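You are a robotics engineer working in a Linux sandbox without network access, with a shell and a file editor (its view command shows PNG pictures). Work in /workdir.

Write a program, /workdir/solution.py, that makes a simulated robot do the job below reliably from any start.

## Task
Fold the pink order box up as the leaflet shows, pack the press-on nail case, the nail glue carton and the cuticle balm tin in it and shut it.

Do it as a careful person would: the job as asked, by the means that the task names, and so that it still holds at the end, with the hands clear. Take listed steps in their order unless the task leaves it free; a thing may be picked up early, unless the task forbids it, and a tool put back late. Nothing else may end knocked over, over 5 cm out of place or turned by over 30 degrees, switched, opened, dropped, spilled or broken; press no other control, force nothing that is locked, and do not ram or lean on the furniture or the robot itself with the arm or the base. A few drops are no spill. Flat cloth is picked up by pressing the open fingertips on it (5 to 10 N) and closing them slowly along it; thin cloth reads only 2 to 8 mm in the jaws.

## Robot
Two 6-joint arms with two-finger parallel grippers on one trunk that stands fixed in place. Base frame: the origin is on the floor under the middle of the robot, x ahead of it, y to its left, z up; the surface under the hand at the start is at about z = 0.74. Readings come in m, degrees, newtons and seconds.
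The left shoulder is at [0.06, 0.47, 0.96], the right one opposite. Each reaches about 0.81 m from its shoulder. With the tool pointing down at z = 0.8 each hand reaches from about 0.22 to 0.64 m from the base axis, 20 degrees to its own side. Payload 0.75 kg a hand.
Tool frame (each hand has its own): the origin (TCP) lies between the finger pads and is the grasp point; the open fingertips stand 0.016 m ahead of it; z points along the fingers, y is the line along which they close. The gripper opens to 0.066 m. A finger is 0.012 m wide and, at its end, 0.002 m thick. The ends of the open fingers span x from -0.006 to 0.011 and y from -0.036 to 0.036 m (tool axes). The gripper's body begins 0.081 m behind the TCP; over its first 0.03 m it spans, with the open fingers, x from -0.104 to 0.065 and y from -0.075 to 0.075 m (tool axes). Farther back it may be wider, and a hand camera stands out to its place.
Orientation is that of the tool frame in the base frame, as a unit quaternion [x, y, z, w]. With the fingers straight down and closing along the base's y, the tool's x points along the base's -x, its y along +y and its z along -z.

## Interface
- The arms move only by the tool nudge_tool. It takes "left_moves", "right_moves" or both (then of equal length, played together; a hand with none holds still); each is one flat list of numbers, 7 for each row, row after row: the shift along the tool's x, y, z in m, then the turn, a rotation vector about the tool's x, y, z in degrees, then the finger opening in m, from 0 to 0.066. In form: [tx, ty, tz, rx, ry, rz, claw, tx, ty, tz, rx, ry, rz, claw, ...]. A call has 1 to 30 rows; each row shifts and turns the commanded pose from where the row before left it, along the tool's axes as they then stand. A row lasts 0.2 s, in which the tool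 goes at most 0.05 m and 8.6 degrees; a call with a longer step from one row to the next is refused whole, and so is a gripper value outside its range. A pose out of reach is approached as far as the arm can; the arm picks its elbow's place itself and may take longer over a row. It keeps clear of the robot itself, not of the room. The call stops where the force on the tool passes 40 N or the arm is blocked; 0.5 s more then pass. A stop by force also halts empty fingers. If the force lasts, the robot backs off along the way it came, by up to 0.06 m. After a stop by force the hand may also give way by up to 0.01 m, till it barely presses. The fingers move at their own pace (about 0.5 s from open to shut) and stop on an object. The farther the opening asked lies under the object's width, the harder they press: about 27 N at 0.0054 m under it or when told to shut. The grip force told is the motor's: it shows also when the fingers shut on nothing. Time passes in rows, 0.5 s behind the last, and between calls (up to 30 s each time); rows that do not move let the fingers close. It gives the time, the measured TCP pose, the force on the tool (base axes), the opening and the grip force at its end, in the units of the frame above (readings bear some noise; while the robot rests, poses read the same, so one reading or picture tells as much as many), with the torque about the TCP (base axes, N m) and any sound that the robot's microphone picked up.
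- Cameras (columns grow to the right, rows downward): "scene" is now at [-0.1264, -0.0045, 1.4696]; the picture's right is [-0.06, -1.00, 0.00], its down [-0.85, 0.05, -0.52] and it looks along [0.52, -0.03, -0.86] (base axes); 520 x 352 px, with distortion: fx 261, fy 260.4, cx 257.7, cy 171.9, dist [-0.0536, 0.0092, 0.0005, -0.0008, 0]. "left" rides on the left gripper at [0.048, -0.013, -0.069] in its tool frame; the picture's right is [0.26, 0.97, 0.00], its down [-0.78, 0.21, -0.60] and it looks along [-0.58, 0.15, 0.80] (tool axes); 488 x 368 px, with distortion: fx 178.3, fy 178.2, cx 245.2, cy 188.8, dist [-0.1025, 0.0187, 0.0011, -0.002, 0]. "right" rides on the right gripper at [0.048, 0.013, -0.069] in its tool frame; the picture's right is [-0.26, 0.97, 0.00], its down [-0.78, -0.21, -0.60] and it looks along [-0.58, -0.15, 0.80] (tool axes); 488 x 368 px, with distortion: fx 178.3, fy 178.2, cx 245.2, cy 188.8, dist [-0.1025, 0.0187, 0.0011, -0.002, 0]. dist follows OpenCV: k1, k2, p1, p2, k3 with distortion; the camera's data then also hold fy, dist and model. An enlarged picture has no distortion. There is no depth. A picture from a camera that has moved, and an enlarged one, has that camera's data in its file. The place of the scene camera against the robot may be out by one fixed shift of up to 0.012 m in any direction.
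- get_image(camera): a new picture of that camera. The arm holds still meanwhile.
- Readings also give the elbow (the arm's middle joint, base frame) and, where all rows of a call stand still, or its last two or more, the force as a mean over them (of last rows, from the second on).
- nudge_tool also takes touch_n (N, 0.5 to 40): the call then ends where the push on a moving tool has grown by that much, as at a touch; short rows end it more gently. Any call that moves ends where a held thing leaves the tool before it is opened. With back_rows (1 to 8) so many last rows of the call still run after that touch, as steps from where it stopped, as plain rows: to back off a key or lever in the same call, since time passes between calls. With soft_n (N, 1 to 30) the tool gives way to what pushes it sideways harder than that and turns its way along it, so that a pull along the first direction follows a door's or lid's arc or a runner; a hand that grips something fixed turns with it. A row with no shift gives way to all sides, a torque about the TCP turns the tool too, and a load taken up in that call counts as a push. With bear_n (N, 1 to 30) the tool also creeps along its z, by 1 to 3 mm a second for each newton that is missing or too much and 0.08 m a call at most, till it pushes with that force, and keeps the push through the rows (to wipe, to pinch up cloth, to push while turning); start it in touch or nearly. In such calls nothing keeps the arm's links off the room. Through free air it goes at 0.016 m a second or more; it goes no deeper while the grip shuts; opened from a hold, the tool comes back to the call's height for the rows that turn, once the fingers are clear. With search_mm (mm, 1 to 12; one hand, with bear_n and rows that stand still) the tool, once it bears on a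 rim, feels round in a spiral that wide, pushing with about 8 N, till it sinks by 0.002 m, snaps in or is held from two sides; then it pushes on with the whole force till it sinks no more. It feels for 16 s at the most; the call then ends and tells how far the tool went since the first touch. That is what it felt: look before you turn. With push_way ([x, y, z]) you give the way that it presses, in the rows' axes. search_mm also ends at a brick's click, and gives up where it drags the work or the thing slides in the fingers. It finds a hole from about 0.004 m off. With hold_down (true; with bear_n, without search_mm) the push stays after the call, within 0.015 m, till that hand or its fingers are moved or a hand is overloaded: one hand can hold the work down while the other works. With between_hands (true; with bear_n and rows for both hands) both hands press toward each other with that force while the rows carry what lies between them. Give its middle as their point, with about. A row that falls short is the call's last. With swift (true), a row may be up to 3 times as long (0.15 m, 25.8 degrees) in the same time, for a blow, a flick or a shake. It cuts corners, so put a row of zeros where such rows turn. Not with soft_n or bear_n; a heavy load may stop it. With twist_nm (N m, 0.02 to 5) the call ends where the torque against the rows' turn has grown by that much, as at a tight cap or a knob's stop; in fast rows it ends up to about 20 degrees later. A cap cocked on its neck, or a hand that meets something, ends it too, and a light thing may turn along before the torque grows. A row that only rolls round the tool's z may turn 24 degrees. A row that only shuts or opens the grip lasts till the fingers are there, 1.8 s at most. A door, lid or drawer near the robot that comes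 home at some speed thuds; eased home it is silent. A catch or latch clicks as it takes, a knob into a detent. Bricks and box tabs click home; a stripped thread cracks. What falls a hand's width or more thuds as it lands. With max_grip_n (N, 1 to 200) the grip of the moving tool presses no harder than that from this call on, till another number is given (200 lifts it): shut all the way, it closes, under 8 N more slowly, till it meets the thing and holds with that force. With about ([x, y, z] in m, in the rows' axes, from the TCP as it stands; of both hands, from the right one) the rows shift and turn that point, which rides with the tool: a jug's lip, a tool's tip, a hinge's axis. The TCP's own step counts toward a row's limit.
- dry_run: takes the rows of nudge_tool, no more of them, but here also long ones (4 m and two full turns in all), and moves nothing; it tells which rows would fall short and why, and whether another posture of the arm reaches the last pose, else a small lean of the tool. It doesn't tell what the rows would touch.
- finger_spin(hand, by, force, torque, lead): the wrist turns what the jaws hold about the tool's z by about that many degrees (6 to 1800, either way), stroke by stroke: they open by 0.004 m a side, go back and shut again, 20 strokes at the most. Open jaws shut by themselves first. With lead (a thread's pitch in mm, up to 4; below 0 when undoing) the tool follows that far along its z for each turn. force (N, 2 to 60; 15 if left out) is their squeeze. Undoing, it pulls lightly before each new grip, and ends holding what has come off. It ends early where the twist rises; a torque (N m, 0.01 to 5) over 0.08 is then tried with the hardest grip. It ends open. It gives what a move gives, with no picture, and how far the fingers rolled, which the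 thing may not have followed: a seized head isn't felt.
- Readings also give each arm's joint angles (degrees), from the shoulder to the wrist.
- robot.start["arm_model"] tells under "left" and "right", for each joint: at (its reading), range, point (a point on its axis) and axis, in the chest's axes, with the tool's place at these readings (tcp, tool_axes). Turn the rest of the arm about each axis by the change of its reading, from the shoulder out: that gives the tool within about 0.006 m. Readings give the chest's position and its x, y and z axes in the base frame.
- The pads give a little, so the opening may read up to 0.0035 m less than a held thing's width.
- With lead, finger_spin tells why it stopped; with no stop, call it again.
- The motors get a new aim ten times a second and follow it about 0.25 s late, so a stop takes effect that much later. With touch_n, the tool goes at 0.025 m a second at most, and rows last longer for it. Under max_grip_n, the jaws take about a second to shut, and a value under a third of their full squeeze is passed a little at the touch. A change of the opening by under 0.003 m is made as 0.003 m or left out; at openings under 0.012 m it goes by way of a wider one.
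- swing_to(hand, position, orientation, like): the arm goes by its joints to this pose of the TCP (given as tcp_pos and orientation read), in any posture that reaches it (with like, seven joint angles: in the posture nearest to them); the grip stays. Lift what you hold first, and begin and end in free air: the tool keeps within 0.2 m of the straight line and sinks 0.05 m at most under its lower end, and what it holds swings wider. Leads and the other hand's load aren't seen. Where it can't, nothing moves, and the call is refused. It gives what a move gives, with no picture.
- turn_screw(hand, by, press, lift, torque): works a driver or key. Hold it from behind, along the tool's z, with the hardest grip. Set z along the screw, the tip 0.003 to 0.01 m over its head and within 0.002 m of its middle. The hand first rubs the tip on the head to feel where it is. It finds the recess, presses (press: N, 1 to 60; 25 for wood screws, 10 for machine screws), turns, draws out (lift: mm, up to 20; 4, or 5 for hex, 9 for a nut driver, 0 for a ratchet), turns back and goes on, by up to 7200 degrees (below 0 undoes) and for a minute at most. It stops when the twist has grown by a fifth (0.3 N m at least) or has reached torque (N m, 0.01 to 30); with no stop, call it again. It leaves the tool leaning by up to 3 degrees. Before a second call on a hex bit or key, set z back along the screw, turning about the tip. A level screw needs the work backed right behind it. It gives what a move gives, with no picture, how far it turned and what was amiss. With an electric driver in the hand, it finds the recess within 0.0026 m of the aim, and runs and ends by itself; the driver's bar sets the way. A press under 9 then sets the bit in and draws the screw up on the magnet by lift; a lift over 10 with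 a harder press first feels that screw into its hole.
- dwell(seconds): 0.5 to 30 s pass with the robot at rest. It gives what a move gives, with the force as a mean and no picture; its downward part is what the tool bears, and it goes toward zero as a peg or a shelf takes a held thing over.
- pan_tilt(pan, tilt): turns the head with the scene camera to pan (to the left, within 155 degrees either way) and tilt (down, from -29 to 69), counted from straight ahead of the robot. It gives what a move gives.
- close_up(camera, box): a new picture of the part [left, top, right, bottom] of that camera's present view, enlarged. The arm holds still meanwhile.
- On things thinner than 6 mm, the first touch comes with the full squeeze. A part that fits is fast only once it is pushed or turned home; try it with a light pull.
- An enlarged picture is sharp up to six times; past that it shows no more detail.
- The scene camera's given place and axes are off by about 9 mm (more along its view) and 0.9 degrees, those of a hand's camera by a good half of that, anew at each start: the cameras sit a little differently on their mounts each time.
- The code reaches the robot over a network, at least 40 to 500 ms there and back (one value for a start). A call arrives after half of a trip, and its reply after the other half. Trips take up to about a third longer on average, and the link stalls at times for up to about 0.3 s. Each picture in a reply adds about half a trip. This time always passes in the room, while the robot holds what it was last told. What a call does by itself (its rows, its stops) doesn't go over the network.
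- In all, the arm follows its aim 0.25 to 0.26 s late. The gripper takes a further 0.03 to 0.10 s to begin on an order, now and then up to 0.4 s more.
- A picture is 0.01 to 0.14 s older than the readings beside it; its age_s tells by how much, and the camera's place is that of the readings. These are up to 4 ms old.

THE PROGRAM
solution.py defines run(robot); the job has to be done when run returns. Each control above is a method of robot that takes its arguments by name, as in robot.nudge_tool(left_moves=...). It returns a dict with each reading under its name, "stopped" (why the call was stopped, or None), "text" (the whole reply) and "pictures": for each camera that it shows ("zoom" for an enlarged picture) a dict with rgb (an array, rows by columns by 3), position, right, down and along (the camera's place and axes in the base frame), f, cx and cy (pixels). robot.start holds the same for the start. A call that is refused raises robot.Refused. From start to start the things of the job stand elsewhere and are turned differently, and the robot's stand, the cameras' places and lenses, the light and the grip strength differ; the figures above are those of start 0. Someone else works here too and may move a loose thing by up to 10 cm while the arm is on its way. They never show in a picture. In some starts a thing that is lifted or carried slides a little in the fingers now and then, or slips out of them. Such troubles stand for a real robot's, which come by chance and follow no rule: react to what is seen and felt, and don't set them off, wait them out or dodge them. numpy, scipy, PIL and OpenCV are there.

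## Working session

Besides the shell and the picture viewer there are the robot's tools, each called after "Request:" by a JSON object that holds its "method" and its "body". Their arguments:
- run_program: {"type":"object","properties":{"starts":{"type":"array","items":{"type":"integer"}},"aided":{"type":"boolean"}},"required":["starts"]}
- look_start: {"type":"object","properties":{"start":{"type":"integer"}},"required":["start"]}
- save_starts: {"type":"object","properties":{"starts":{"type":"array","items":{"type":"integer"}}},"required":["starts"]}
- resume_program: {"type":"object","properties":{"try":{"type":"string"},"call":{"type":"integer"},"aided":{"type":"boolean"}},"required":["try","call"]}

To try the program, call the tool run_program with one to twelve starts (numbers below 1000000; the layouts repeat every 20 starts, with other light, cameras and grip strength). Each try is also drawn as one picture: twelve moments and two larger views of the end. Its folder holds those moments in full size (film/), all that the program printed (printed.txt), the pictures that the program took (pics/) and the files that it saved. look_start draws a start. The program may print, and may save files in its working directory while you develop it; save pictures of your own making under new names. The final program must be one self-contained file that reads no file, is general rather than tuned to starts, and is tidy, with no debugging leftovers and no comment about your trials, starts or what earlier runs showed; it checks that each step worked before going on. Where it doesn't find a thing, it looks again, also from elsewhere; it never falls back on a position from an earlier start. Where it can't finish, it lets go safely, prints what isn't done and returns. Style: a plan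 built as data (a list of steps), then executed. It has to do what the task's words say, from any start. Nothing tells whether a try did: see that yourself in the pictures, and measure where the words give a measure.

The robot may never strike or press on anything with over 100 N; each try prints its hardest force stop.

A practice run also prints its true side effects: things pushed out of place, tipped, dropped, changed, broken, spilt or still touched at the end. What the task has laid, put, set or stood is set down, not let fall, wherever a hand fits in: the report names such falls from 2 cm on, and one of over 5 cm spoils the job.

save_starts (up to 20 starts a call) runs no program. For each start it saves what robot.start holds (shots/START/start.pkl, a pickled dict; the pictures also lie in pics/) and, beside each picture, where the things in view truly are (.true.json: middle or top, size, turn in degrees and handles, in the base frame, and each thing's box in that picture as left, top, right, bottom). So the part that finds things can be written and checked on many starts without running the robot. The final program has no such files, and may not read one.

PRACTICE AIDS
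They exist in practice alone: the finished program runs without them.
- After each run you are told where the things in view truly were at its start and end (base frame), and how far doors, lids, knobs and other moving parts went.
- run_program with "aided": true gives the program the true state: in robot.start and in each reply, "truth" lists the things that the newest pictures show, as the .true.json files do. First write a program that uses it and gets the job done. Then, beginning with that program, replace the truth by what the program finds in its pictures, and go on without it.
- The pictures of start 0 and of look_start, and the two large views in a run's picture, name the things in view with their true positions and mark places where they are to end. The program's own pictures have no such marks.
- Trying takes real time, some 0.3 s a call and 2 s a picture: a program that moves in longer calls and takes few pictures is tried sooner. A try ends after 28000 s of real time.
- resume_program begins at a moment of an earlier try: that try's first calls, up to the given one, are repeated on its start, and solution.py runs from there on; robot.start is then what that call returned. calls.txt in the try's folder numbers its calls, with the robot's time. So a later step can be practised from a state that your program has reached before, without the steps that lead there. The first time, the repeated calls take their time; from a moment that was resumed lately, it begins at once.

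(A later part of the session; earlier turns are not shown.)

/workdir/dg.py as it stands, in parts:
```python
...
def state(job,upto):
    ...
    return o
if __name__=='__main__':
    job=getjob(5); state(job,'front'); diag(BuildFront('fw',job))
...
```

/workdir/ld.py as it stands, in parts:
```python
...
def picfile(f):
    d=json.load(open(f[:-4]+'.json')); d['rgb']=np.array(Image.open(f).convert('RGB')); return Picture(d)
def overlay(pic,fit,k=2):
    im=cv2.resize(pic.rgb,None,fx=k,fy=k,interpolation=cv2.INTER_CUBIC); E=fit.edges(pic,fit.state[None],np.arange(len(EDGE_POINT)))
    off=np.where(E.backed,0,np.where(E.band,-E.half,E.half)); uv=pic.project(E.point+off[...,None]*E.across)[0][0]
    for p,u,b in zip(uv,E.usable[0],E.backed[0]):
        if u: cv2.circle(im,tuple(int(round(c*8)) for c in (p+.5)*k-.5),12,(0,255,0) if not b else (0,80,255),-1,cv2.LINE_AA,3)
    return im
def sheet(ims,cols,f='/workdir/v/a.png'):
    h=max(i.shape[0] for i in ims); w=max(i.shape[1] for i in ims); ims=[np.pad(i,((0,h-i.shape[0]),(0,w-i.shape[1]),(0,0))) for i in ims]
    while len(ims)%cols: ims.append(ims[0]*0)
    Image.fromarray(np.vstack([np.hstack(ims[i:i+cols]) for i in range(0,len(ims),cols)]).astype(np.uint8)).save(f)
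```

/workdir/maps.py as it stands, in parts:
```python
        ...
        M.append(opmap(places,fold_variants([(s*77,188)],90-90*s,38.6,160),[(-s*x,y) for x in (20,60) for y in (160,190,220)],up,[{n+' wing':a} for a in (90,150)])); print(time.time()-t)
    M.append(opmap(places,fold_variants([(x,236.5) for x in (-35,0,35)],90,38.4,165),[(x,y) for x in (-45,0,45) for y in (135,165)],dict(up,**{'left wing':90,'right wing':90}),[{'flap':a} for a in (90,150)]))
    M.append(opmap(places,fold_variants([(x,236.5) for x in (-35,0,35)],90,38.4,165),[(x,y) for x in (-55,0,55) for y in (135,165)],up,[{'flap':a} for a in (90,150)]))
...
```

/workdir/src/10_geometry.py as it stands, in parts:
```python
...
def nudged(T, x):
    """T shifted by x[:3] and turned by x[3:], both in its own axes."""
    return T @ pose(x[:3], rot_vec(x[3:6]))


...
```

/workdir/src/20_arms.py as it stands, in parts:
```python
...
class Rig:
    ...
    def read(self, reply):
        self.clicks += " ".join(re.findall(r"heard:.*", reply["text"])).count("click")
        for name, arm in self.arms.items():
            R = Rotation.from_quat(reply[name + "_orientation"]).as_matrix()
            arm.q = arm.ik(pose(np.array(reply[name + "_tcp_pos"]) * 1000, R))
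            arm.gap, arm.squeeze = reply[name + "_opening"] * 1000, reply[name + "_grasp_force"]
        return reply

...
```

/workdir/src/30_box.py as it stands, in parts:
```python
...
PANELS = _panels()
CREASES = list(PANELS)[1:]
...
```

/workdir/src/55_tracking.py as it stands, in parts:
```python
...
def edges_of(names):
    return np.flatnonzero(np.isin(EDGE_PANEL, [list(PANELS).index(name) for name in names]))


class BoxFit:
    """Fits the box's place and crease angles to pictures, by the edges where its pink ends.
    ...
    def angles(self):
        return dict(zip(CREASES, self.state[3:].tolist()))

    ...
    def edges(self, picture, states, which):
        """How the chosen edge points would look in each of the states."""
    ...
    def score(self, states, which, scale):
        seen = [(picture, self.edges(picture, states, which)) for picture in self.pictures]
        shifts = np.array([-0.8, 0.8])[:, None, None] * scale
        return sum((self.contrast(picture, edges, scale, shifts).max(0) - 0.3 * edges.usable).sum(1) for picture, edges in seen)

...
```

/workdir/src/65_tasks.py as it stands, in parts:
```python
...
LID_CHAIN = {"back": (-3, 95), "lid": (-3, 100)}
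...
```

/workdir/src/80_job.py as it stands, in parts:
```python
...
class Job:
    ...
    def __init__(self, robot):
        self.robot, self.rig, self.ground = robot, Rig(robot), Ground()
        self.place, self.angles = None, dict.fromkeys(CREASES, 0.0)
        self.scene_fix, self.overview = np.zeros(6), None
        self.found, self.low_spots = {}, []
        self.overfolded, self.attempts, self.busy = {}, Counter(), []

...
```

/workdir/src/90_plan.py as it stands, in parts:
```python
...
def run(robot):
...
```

View /workdir/v/a.png

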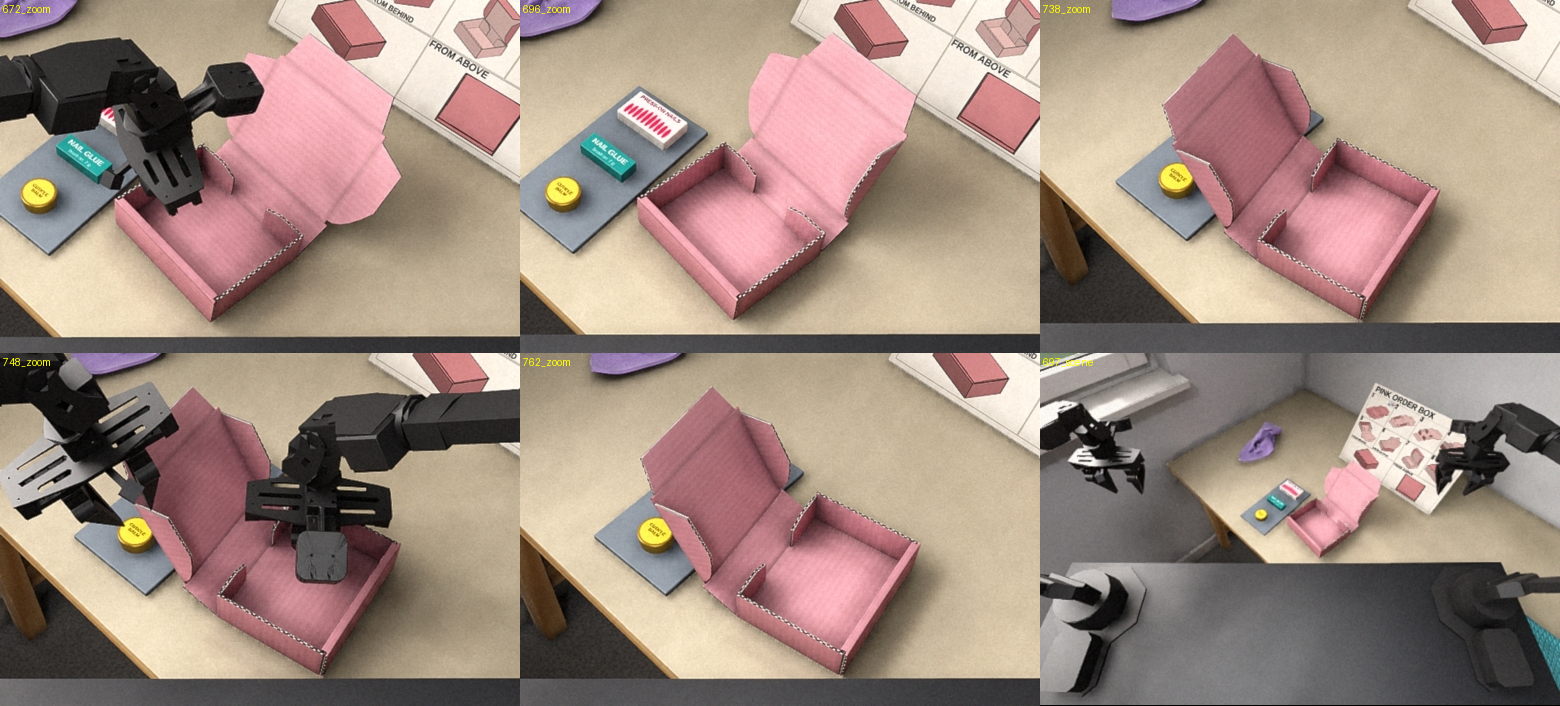

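```bash
cd /workdir && cat > t.py <<'E'
from ld import *
import zlib
def ck(run,n): return pickle.loads(zlib.decompress(open(glob.glob(f'runs/{run}_start*/ck_{n}.pkl')[0],'rb').read()))
if __name__=='__main__':
    s=ck('081',676); p=picfile('runs/081_start5/pics/738_zoom.png'); p.camera=nudged(p.given,s['scene_fix'])
    A=dict(s['angles']); A['left wing']=90; ims=[]
    for chains in ([LID_CHAIN,{'left wing':(-20,125)}],[LID_CHAIN,{'left wing':(78,102)}]):
        fit=BoxFit([p],s['place'],A).run(chains); print(fit.place,fit.angles['left wing'],fit.angles['lid'],fit.support,fit.score(fit.state[None],edges_of(PANELS),1.))
        ims.append(overlay(p,fit,2)[0:560,200:900])
    k=3+CREASES.index('left wing'); S=np.repeat(fit.state[None],16,0); S[:,k]=np.arange(45,125,5)
    print(fit.score(S,edges_of(['left wing']),1.)); print(fit.edges(p,S,edges_of(['left wing'])).usable.sum(1))
    sheet(ims,2)
E
python3 t.py
```

```text
[324.8 -94.3 -33.8] 56.35960007947086 33.18405137982154 0.8044692737430168 [50.7]
[324.7 -94.5 -33.8] 92.13600662694716 32.12782843585278 0.8516483516483516 [48.3]
[-1.7 -0.1  4.3  2.6 -2.6 -1.7 -1.9 -1.9 -2.2  9.1  5.6 -0.9  0.4  1.1  1.4  1.4]
[14 14 15 16 33 35 35 34 33 33 33 31 31 29 28 28]
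```

View /workdir/v/a.png

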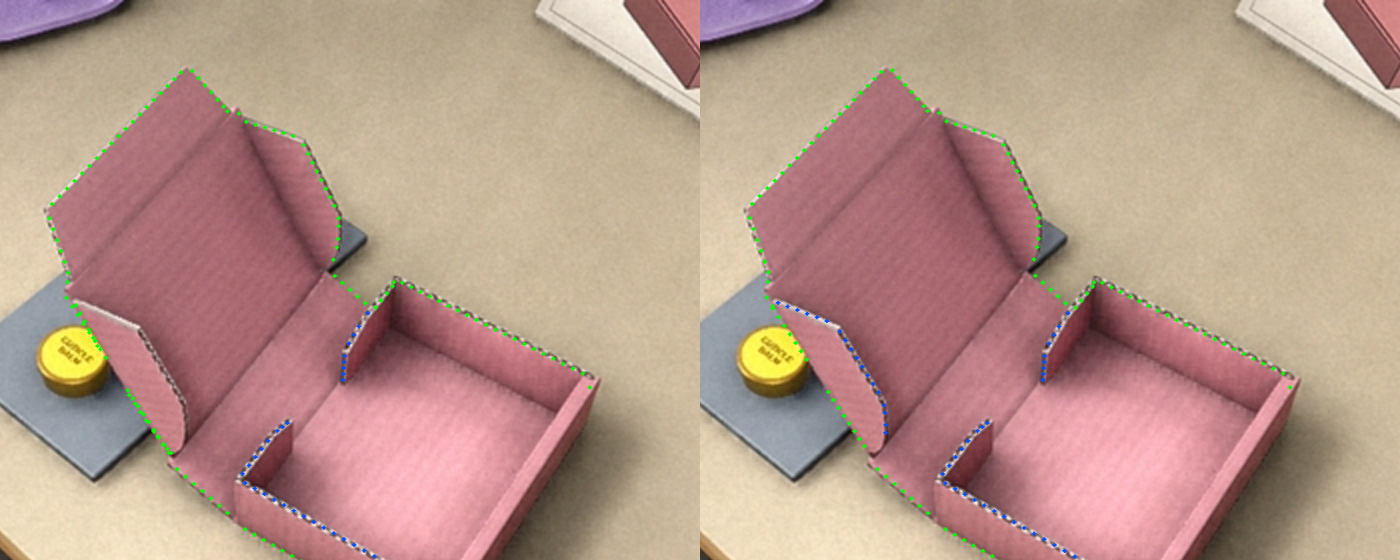

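```bash
cd /workdir && wc -l src/*.py && cat src/55_tracking.py src/80_job.py src/90_plan.py
```

```text
   135 src/10_geometry.py
   184 src/20_arms.py
   108 src/30_box.py
   124 src/40_pictures.py
   106 src/45_room.py
   107 src/50_calibration.py
   149 src/55_tracking.py
    54 src/58_articles.py
    80 src/60_hands.py
   509 src/65_tasks.py
   184 src/70_planning.py
   246 src/80_job.py
    64 src/90_plan.py
  2050 total
# ---------------------------------------------------------------- following the box as it is folded

Edges = namedtuple("Edges", "point across half band backed usable")


def edges_of(names):
    return np.flatnonzero(np.isin(EDGE_PANEL, [list(PANELS).index(name) for name in names]))


class BoxFit:
    """Fits the box's place and crease angles to pictures, by the edges where its pink ends.

    A state is (x, y, yaw) followed by the angles of CREASES. Cut edges show as bands that are not pink."""

    def __init__(self, pictures, place, angles):
        self.pictures, self.layers = pictures, {}
        self.state = np.r_[place, [angles[name] for name in CREASES]]
        self.spread, self.support = np.full(len(self.state), np.inf), 0.0

    @property
    def place(self):
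        return self.state[:3].copy()

    @property
    def angles(self):
        return dict(zip(CREASES, self.state[3:].tolist()))

    def pinkness(self, picture, scale):
        if (picture, scale) not in self.layers:
            zoom = picture.pixels_per_mm(on_table(self.place)[:3, 3])
            pink = np.maximum(cv2.GaussianBlur(picture.magenta, (0, 0), 0.5 * scale * zoom), -25)
            level = cv2.GaussianBlur(cv2.dilate(pink, np.ones((int(12 * zoom) | 1,) * 2)), (0, 0), 4 * zoom)
            self.layers[picture, scale] = pink / np.maximum(level, 40)
        return self.layers[picture, scale]

    @staticmethod
    def poses(states):
        poses = panel_poses(dict(zip(CREASES, states.T[3:])))
        frame = on_table(states[:, :3])
        return np.stack([frame @ T for T in poses.values()], 1)

    @staticmethod
    def placed(poses, which, vectors, shift=1):
        own = poses[:, EDGE_PANEL[which]]
        return np.einsum("hnij,nj->hni", own[..., :3, :3], vectors[which]) + shift * own[..., :3, 3]

    def edges(self, picture, states, which):
        """How the chosen edge points would look in each of the states."""
        eye, poses = picture.camera[:3, 3], self.poses(states)
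        point, out = self.placed(poses, which, EDGE_POINT), self.placed(poses, which, EDGE_OUT, 0)
        normal, ray = poses[..., :3, 2][:, EDGE_PANEL[which]], unit(point - eye)
        across = unit(np.cross(np.cross(normal, out), ray))
        across *= np.where(dot(across, out) < 0, -1, 1)[..., None]
        half = CARD / 2 * np.abs(dot(normal, across))
        band = EDGE_CUT[which] & (dot(out, ray) < 0)
        back, number = inverse(poses).astype(np.float32), np.arange(len(PANELS))[:, None]
        start = carry(back, [eye])

        def crossings(offset):
            """How far behind the edge a ray that passes it by that much meets each of the other panels."""
            way = carry(back, (point + offset[..., None] * across)[:, None]) - start
            t = (CARD / 2 - start[..., 2]) / np.where(np.abs(way[..., 2]) < 1e-3, 1e-3, way[..., 2])
            hit = (panel_at(start + t[..., None] * way) == number) & (number != EDGE_PANEL[which]) & (t > 0)
            return np.where(hit, (t - 1) * np.linalg.norm(point - eye, axis=-1)[:, None], np.inf).min(1)

        outside, inside = crossings(half + 2.5), crossings(-half - 2.5)
        backed = outside < np.inf
        usable = (outside > 6) & (inside > -1) & (~backed | band & (half > 0.6)) & picture.shows(point)
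        return Edges(point, across, half, band, backed, usable)

    def contrast(self, picture, edges, scale, shift=0.0):
        """How well the picture shows each edge, if it lies that much farther out."""
        layer, gap = self.pinkness(picture, scale), 0.4 + 0.8 * scale

        def at(offset):
            return picture.at_points(layer, edges.point + (offset + shift)[..., None] * edges.across)

        end = np.where(edges.band, -edges.half, edges.half)
        inside, outside = at(end - gap), at(np.where(edges.backed, edges.half, end) + gap)
        ridge = np.minimum(inside, outside) - at(0 * end)
        return np.clip(np.where(edges.backed, (1 + scale) * ridge, inside - outside), -0.2, 1.0) * edges.usable

    def score(self, states, which, scale):
        seen = [(picture, self.edges(picture, states, which)) for picture in self.pictures]
        shifts = np.array([-0.8, 0.8])[:, None, None] * scale
        return sum((self.contrast(picture, edges, scale, shifts).max(0) - 0.3 * edges.usable).sum(1) for picture, edges in seen)

    def search(self, changes, which, scale):
        """Take the best of the changes to the state, as told first by the chosen edges and then by all."""
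        states = self.state + changes
        rough = [self.score(part, which[::1 + len(which) // 160], scale) for part in np.array_split(states, 1 + len(states) // 200)]
        states = states[np.argsort(np.concatenate(rough))[-80:]]
        self.state = states[np.argmax(self.score(states, edges_of(PANELS), scale))]

    def search_place(self, reach, turn, step, which):
        shifts = grid(steps(-reach, reach, step), steps(-reach, reach, step), steps(-turn, turn, 0.45 * step))
        self.search(np.pad(shifts, ((0, 0), (0, len(CREASES)))), which, max(1.0, 0.6 * step))

    def search_angles(self, ranges, step):
        """Try the angles of a chain of creases over their ranges, all combined."""
        columns = [3 + CREASES.index(name) for name in ranges]
        values = grid(*(steps(low, high, step) for low, high in ranges.values()))
        changes = np.zeros((len(values), len(self.state)))
        changes[:, columns] = values - self.state[columns]
        self.search(changes, edges_of(carried_by(next(iter(ranges)))), max(1.0, 0.5 * step))

    def refine(self, expected, doubt, every, reaches):
        """Least squares on the offsets of the nearest edges, with the expected state as a prior."""
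        for reach in reaches:
            points = self.placed(self.poses(self.state + np.vstack([0 * doubt, 0.1 * np.eye(len(doubt))])), every, EDGE_POINT)
            slopes, offsets, usable = [], [], 0
            for picture in self.pictures:
                edges = self.edges(picture, self.state[None], every)
                score = self.contrast(picture, edges, 1.0, np.arange(-reach - 0.5, reach + 0.6, 0.5)[:, None]).T
                offset, height = best_peak(score)
                found = height > 0.25
                slopes.append(dot(points[1:] - points[0], edges.across).T[found] / 0.1)
                offsets.append(0.5 * offset[found])
                usable += edges.usable.sum()
            J, r, change = np.vstack(slopes), np.concatenate(offsets), np.zeros(len(doubt))
            for _ in range(4):
                weight = 1 / (1 + ((r - J @ change) / (0.4 * reach)) ** 2)
                known = J.T @ (J * weight[:, None]) + np.diag(doubt ** -2.0)
                change = np.linalg.solve(known, J.T @ (r * weight) + (expected - self.state) / doubt ** 2)
            self.state = self.state + change
        self.spread, self.support = np.sqrt(np.diag(inverse(known))), np.sum(weight > 0.4) / max(usable, 60)

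    def run(self, chains=(), lost=False):
        """chains: for each chain of creases that may have changed, {crease: (lowest, highest angle)}.

        The angles are sought both near the expected ones and over their whole ranges; the better fit is kept."""
        doubt = np.r_[100, 100, 50, np.full(len(CREASES), 1.5)]
        still = edges_of(set(PANELS) - {name for chain in chains for name in carried_by(next(iter(chain)))})
        if lost:
            self.search_place(140, 45, 14, still)
        self.search_place(20, 9, 5, still)
        self.refine(self.state, doubt, still, (5, 3))
        expected, angles, fits = self.state, self.angles, []
        doubt[[3 + CREASES.index(name) for chain in chains for name in chain]] = 20.0
        for span in (12, 360) if chains else (0,):
            self.state = expected
            for chain in chains:
                ranges = {name: np.clip(angles[name] + np.array([-span, span]), *limits) for name, limits in chain.items()}
                cells = np.prod([np.ptp(limits) for limits in ranges.values()])
                self.search_angles(ranges, max(2.0, (cells / 700) ** (1 / len(chain))))
            self.refine(expected, doubt, edges_of(PANELS), (4, 3, 2, 1.5))
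            fits.append((self.score(self.state[None], edges_of(PANELS), 1.0)[0] - span / 180, self.state, self.spread, self.support))
        _, self.state, self.spread, self.support = max(fits, key=lambda fit: fit[0])
        return self
# ---------------------------------------------------------------- the job

PARK = {"left": pose([300, 400, 1010], aim(0, 0)), "right": pose([290, -400, 1020], aim(0, 0))}


class Job:
    """What is known of the box and the things around it, and the means to look, to move and to do a task."""

    def __init__(self, robot):
        self.robot, self.rig, self.ground = robot, Rig(robot), Ground()
        self.place, self.angles = None, dict.fromkeys(CREASES, 0.0)
        self.scene_fix, self.overview = np.zeros(6), None
        self.found, self.low_spots = {}, []
        self.overfolded, self.attempts, self.busy = {}, Counter(), []

    @property
    def box(self):
        return on_table(self.place)

    def overfold(self, name, usual, wanted, most):
        """How far to bend a crease so that it springs back to the wanted angle."""
        if name not in self.overfolded or self.angles[name] < 60:
            return usual
        return min(most, self.overfolded[name] + (wanted - self.angles[name]) / 0.62)

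    # ---- looking

    def scene(self, points=None):
        """A picture of the whole scene, or of the part around the points."""
        if points is None:
            reply = self.robot.get_image(camera="scene")
        else:
            uv, size = self.overview.project(points)[0], self.overview.size
            half = np.clip(np.max((np.ptp(uv, axis=0) + 22) / size), 1 / 6, 1) * size / 2
            middle = np.clip((uv.min(0) + uv.max(0)) / 2, half, size - half)
            reply = self.robot.close_up(camera="scene", box=[int(round(v)) for v in (*middle - half, *middle + half)])
        picture = Picture(next(iter(reply["pictures"].values())))
        picture.camera = nudged(picture.given, self.scene_fix)
        return picture

    def hand_picture(self, arm):
        picture = Picture(self.robot.get_image(camera=arm.name)["pictures"][arm.name])
        picture.camera = arm.tool @ arm.mount
        return picture

    def observe(self, chains=(), arm=None):
        """Measure the box's place and the angles of those creases anew; tells how far the box has moved."""
        before, angles, points = self.box, self.angles, card_points(self.angles)

        def fit_near(place):
            pictures = [self.scene(carry(on_table(place), points))] + ([self.hand_picture(arm)] if arm else [])
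            return BoxFit(pictures, place, angles).run(chains)

        fit = fit_near(self.place)
        if fit.support < 0.6:
            wide = BoxFit([self.scene()], self.place, angles).run(chains, lost=True)
            fit = max(fit, fit_near(wide.place), key=lambda fit: fit.support)
        if fit.support < 0.45:
            raise Trouble("the box was not found again")
        sought = {name for chain in chains for name in chain}
        self.place = fit.place
        self.angles = {name: new if name in sought or abs(new - angles[name]) > 8 else angles[name] for name, new in fit.angles.items()}
        return np.linalg.norm(carry(self.box, points) - carry(before, points), axis=1).max()

    def locate(self, article):
        """Find an article where it was last seen, or else anywhere in view."""
        def near(place):
            picture = self.scene(carry(on_table(place), grid([-75, 75], [-75, 75], [10])))
            inside = np.all(np.abs(carry(inverse(self.box), np.r_[place[:2], 0])[:2]) < [SIDE_X, WALL_Y])
            floor = CARD if inside else BOARD_HEIGHT * stands_on_board(picture, place)
            found = match_article(picture, article, place, 24, floor, 1.0)
            return found if article.depth or found.score < 0.3 else face_article(picture, article, found)

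        found = near(self.found[article.name].place) if article.name in self.found else Found(None, 0, 0)
        if found.score < 0.55:
            rough = match_article(self.scene(), article, np.array([480.0, 0]), 480, BOARD_HEIGHT, 3.0)
            found = max(found, near(rough.place) if rough.score else found, key=lambda found: found.score)
        if found.score < 0.3:
            raise Trouble(f"the {article.name} was not found")
        self.found[article.name] = found
        return found

    def survey(self):
        self.overview = self.scene()
        rough = [match_article(self.overview, article, np.array([480.0, 0]), 480, BOARD_HEIGHT, 3.0) for article in ARTICLES]
        self.low_spots += [found.place[:2] for found in rough if found.score > 0.45]
        self.ground.survey(self.overview, self.place, self.angles, self.low_spots)

    def find_blank(self):
        for pan, tilt in ((0, 56), (35, 52), (-35, 52), (0, 40), (0, 56)):
            self.robot.pan_tilt(pan=pan, tilt=tilt)
            self.place, share = find_flat_blank(self.scene())
            if share > 0.5:
                return self.survey()
        raise Trouble("the flat box was not found")

    def calibrate(self):
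        """Find the blank and show it to both hands from several sides; tells whether all views agree."""
        for arm in self.rig.arms.values():
            self.park(arm)
        self.find_blank()
        scene, views = self.scene(carry(self.box, RIM_POINTS)), []
        rim = sight_rim(scene, self.place)
        for arm in self.rig.arms.values():
            lens = Picture(self.robot.start["pictures"][arm.name])
            for k, T in enumerate(survey_poses(arm, lens, self.box, self.ground)):
                self.hop(arm, T, (OPEN, 45.0)[k % 2])
                self.rig.dwell(1)
                picture = self.hand_picture(arm)
                views.append(HandView(arm, arm.q, arm.gap, picture, sight_rim(picture, self.place)))
            self.park(arm)
        views = [view for view in views if len(view.rim.points) > 25]
        if len(rim.points) < 60 or min(sum(view.arm is arm for view in views) for arm in self.rig.arms.values()) < 3:
            return False
        self.place, self.scene_fix, worst = calibrate(list(self.rig.arms.values()), self.place, scene, rim, views)
        self.low_spots = []
        self.survey()
        return worst < 0.7 and self.observe() < 4

    # ---- moving

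    def hop(self, arm, T, opening, load=()):
        """Through free air to a tool pose, in an arc that keeps clear of the box, the other arm and all else."""
        other = next(other for other in self.rig.arms.values() if other is not arm)
        card = np.zeros((0, 3)) if self.place is None else carry(self.box, card_points(self.angles))
        first, last, shares = arm.goal + arm.offset, arm.ik(T), steps(0, 1, 1 / 16)[:, None]
        home = arm.ik(PARK[arm.name]) - (first + last) / 2

        def arc(lift, retreat):
            detour = retreat * home * [1, 1, 1, 0, 0, 0] + lift * np.array([0, -1, 0, 0, 1, 0])
            return np.array([arm.fk(q) for q in first + shares * (last - first) + np.minimum(1, 2 - np.abs(4 * shares - 2)) * detour])

        def merit(bulge):
            tools = arc(*bulge)[1:-1]
            ends = carry(tools, np.vstack([[TIP - 35 * Y, TIP + 35 * Y], *load]))
            gaps = [hand_gap(tools, card, max(opening, arm.gap)), self.ground.hand_room(tools), self.ground.gap(ends).min(1),
                    np.linalg.norm(ends[:, :, None] - card[::2], axis=-1).min((1, 2), initial=99), ends[..., 2].min(1) - TABLE_Z - 20,
                    hand_gap(tools, carry(other.target, hand_points(other.gap)), OPEN) - 15,
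                    hand_gap(tools, other.forearm(other.target)) - 30, 30 + 5 * arm.slack(arm.joints_for(tools))]
            gaps = np.minimum(np.min(gaps, 0), 28)
            return gaps.min() + 0.5 * gaps.mean() - 0.25 * bulge[0] - 5 * bulge[1]

        tools = arc(*max(itertools.product((0, 4, 8, 14, 22), (0, 0.4, 0.8)), key=merit))
        self.rig.play({arm: self.rig.track(arm, [(T, opening, NONE) for T in tools[4::4]], 220, by_joints=True)}, rest=2)

    def park(self, arm):
        for _ in range(3):
            if self.attempt("going home", self.hop, arm, PARK[arm.name], OPEN):
                break
        self.rig.anchor(arm, PARK[arm.name])
        self.busy = [other for other in self.busy if other is not arm]

    def let_go(self, arm):
        T, opening = arm.tool, 0.0 if arm.gap < 0.8 else min(OPEN, arm.gap + 16)
        self.rig.play({arm: self.rig.track(arm, [(T, arm.opening, NONE), (T, opening, NONE)], 60)}, rest=3, max_grip_n=200)
        ways = [raised(T @ pose(-back * UP), up) for back, up in ((25, 45), (0, 60), (45, 0))]
        way = max(ways, key=lambda T: min(0, arm.slack(arm.joints_for(T)), self.ground.hand_room(T)))
        self.rig.play({arm: self.rig.track(arm, [(way, opening, NONE)], 60)})

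    def withdraw(self):
        """Let go of everything and bring the hands home, the last one in first."""
        for arm in self.busy[::-1]:
            self.attempt("letting go", self.let_go, arm)
            self.park(arm)

    @staticmethod
    def attempt(name, action, *arguments):
        try:
            action(*arguments)
        except Trouble as trouble:
            print(f"Trouble with {name}: {trouble}.")
            return False
        return True

    def arrive(self, hand, waypoint):
        """Come to a waypoint above the box; tells whether the box is still where it was."""
        self.busy.append(hand.arm)
        hand.hop(waypoint)
        return self.observe() < 8

    def transfer(self, transfer):
        hand, grip = Hand(self, transfer.arm, transfer.flip), transfer.grip
        if not self.arrive(hand, aside(grip, 55 * UP)):
            return
        hand.go(aside(grip, 10 * UP), settle=True)
        hand.go(grip, speed=30, rest=1)
        if not grip.push.any():
            hand.take(0.8, 12)
            grip = aside(grip, 2 * UP, opening=0.0)
        hand.go(grip, *(grip._replace(frame=inverse(self.box) @ box @ grip.frame) for box in on_table(transfer.route[1:])), rest=1)
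        self.place = transfer.route[-1]
        hand.go(aside(transfer.grip, NONE, opening=grip.opening), settle=not grip.push.any())
        self.rig.grip(hand.arm, transfer.grip.opening)
        hand.go(aside(transfer.grip, 55 * UP))
        self.park(hand.arm)

    def perform(self, task, choice):
        """Do a task as chosen; tells whether it was begun."""
        hand, way = Hand(self, choice.worker, choice.flip, choice.holder), task.way(*choice.style)
        if choice.holder:
            holder = Hand(self, choice.holder)
            if not self.arrive(holder, aside(choice.hold, 60 * UP)):
                return False
            holder.go(aside(choice.hold, 8 * UP), speed=100, settle=True)
            holder.go(choice.hold._replace(push=-task.hold_force * UP), speed=30, rest=1)
        self.busy.append(hand.arm)
        task.approach(hand, *choice.style)
        task.perform(hand, *choice.style)
        hand.go(way[-1], speed=90)
        self.angles.update(task.outcome)
        self.park(hand.arm)
        if choice.holder:
            holder.go(choice.hold, aside(choice.hold, 60 * UP), speed=90)
            self.park(holder.arm)
        return True

    def advance(self, tasks):
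        """Do the first task that can be done here; move the box beforehand where the hands would have too little room."""
        options = [Options(task) for task in tasks]
        for wanted in (7, 2, 0, None):
            choices = [option.choose(self.place) for option in options]
            task, choice = max(zip(tasks, choices), key=lambda pair: min(pair[1].margin, 7))
            if wanted is None or choice.margin >= wanted:
                break
            self.survey()
            transfer = better_station(self, options, max(choice.margin + 3, 0))
            if not transfer:
                break
            self.attempt("moving the box", self.transfer, transfer)
            self.withdraw()
            self.observe()
        if choice.margin < -2:
            raise Trouble(f"there is no place where the hands could work on the {task.name}")
        self.attempt("the " + task.name, self.perform, task, choice)
        self.withdraw()
        self.observe(task.chains)
        self.attempts.update([task.name, (task.name, choice.worker.name, (choice.style, choice.flip))])

    def complete(self, step):
        for _ in range(step.rounds):
            tasks = step.tasks(self)
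            if not tasks:
                return
            self.advance(tasks)
        if step.tasks(self):
            raise Trouble("too many attempts failed")
# ---------------------------------------------------------------- the plan

def sides_left(job):
    return [(RaiseSide if job.angles[side + " side"] > 8 else LiftEdge)(job, side) for side in SIDES if job.angles[side + " side"] < 85]


def ears_left(job):
    return [TurnEar(job, side, end) for end in ("back", "front") for side in SIDES if abs(job.angles[f"{side} {end} ear"] - 90.5) > 7]


def front_left(job):
    if job.angles["front"] > 80 and job.angles["top"] + job.angles["inner"] > 160 and (job.rig.clicks or job.attempts["front wall"] > 2):
        return []
    return [BuildFront("front wall", job) if job.angles["top"] > 32 else CurlFront(job)]


def lid_left(job):
    if job.angles["back"] + job.angles["lid"] > 50:
        return []
    return [LiftLid("lid's edge", job) if on_panel(job.angles, "flap", 0, EDGE_Y, 0)[2] < 9 else RaiseLid("back wall", job)]


def wings_left(job):
    return [TurnWing(job, side) for side in SIDES if abs(job.angles[side + " wing"] - 92) > 8]


def flap_left(job):
    return [] if 45 < job.angles["flap"] < 68 else [BendFlap("flap", job)]


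def articles_left(job):
    """The first article that does not lie in its place."""
    for article in ARTICLES:
        spot = carry(inverse(job.box), np.r_[job.locate(article).place[:2], 0])
        if np.linalg.norm(spot[:2] - article.slot[:2]) > 14:
            return [Pack(job, article)]
    return []


def shutting_left(job):
    return [] if job.angles["back"] + job.angles["lid"] > 172 else flap_left(job) or [ShutLid("lid", job)]


Step = namedtuple("Step", "goal tasks rounds")
PLAN = [Step("stand both sides up", sides_left, 14),
        Step("turn the four ears in", ears_left, 10),
        Step("raise the front wall and lock the inner wall", front_left, 9),
        Step("raise the back wall and the lid", lid_left, 8),
        Step("fold the lid's wings in", wings_left, 6),
        Step("fold the lid's flap in", flap_left, 4),
        Step("pack the three articles", articles_left, 10),
        Step("shut the lid", shutting_left, 7)]


def run(robot):
    job, left = Job(robot), list(PLAN)
    try:
        if not any(job.calibrate() for _ in range(3)):
            raise Trouble("the arms could not be calibrated")
        while left:
            job.complete(left[0])
            print(f"Done: {left.pop(0).goal}.")
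    except Trouble as trouble:
        print(f"Stopped: {trouble}. Not done: {'; '.join(step.goal for step in left)}.")
```

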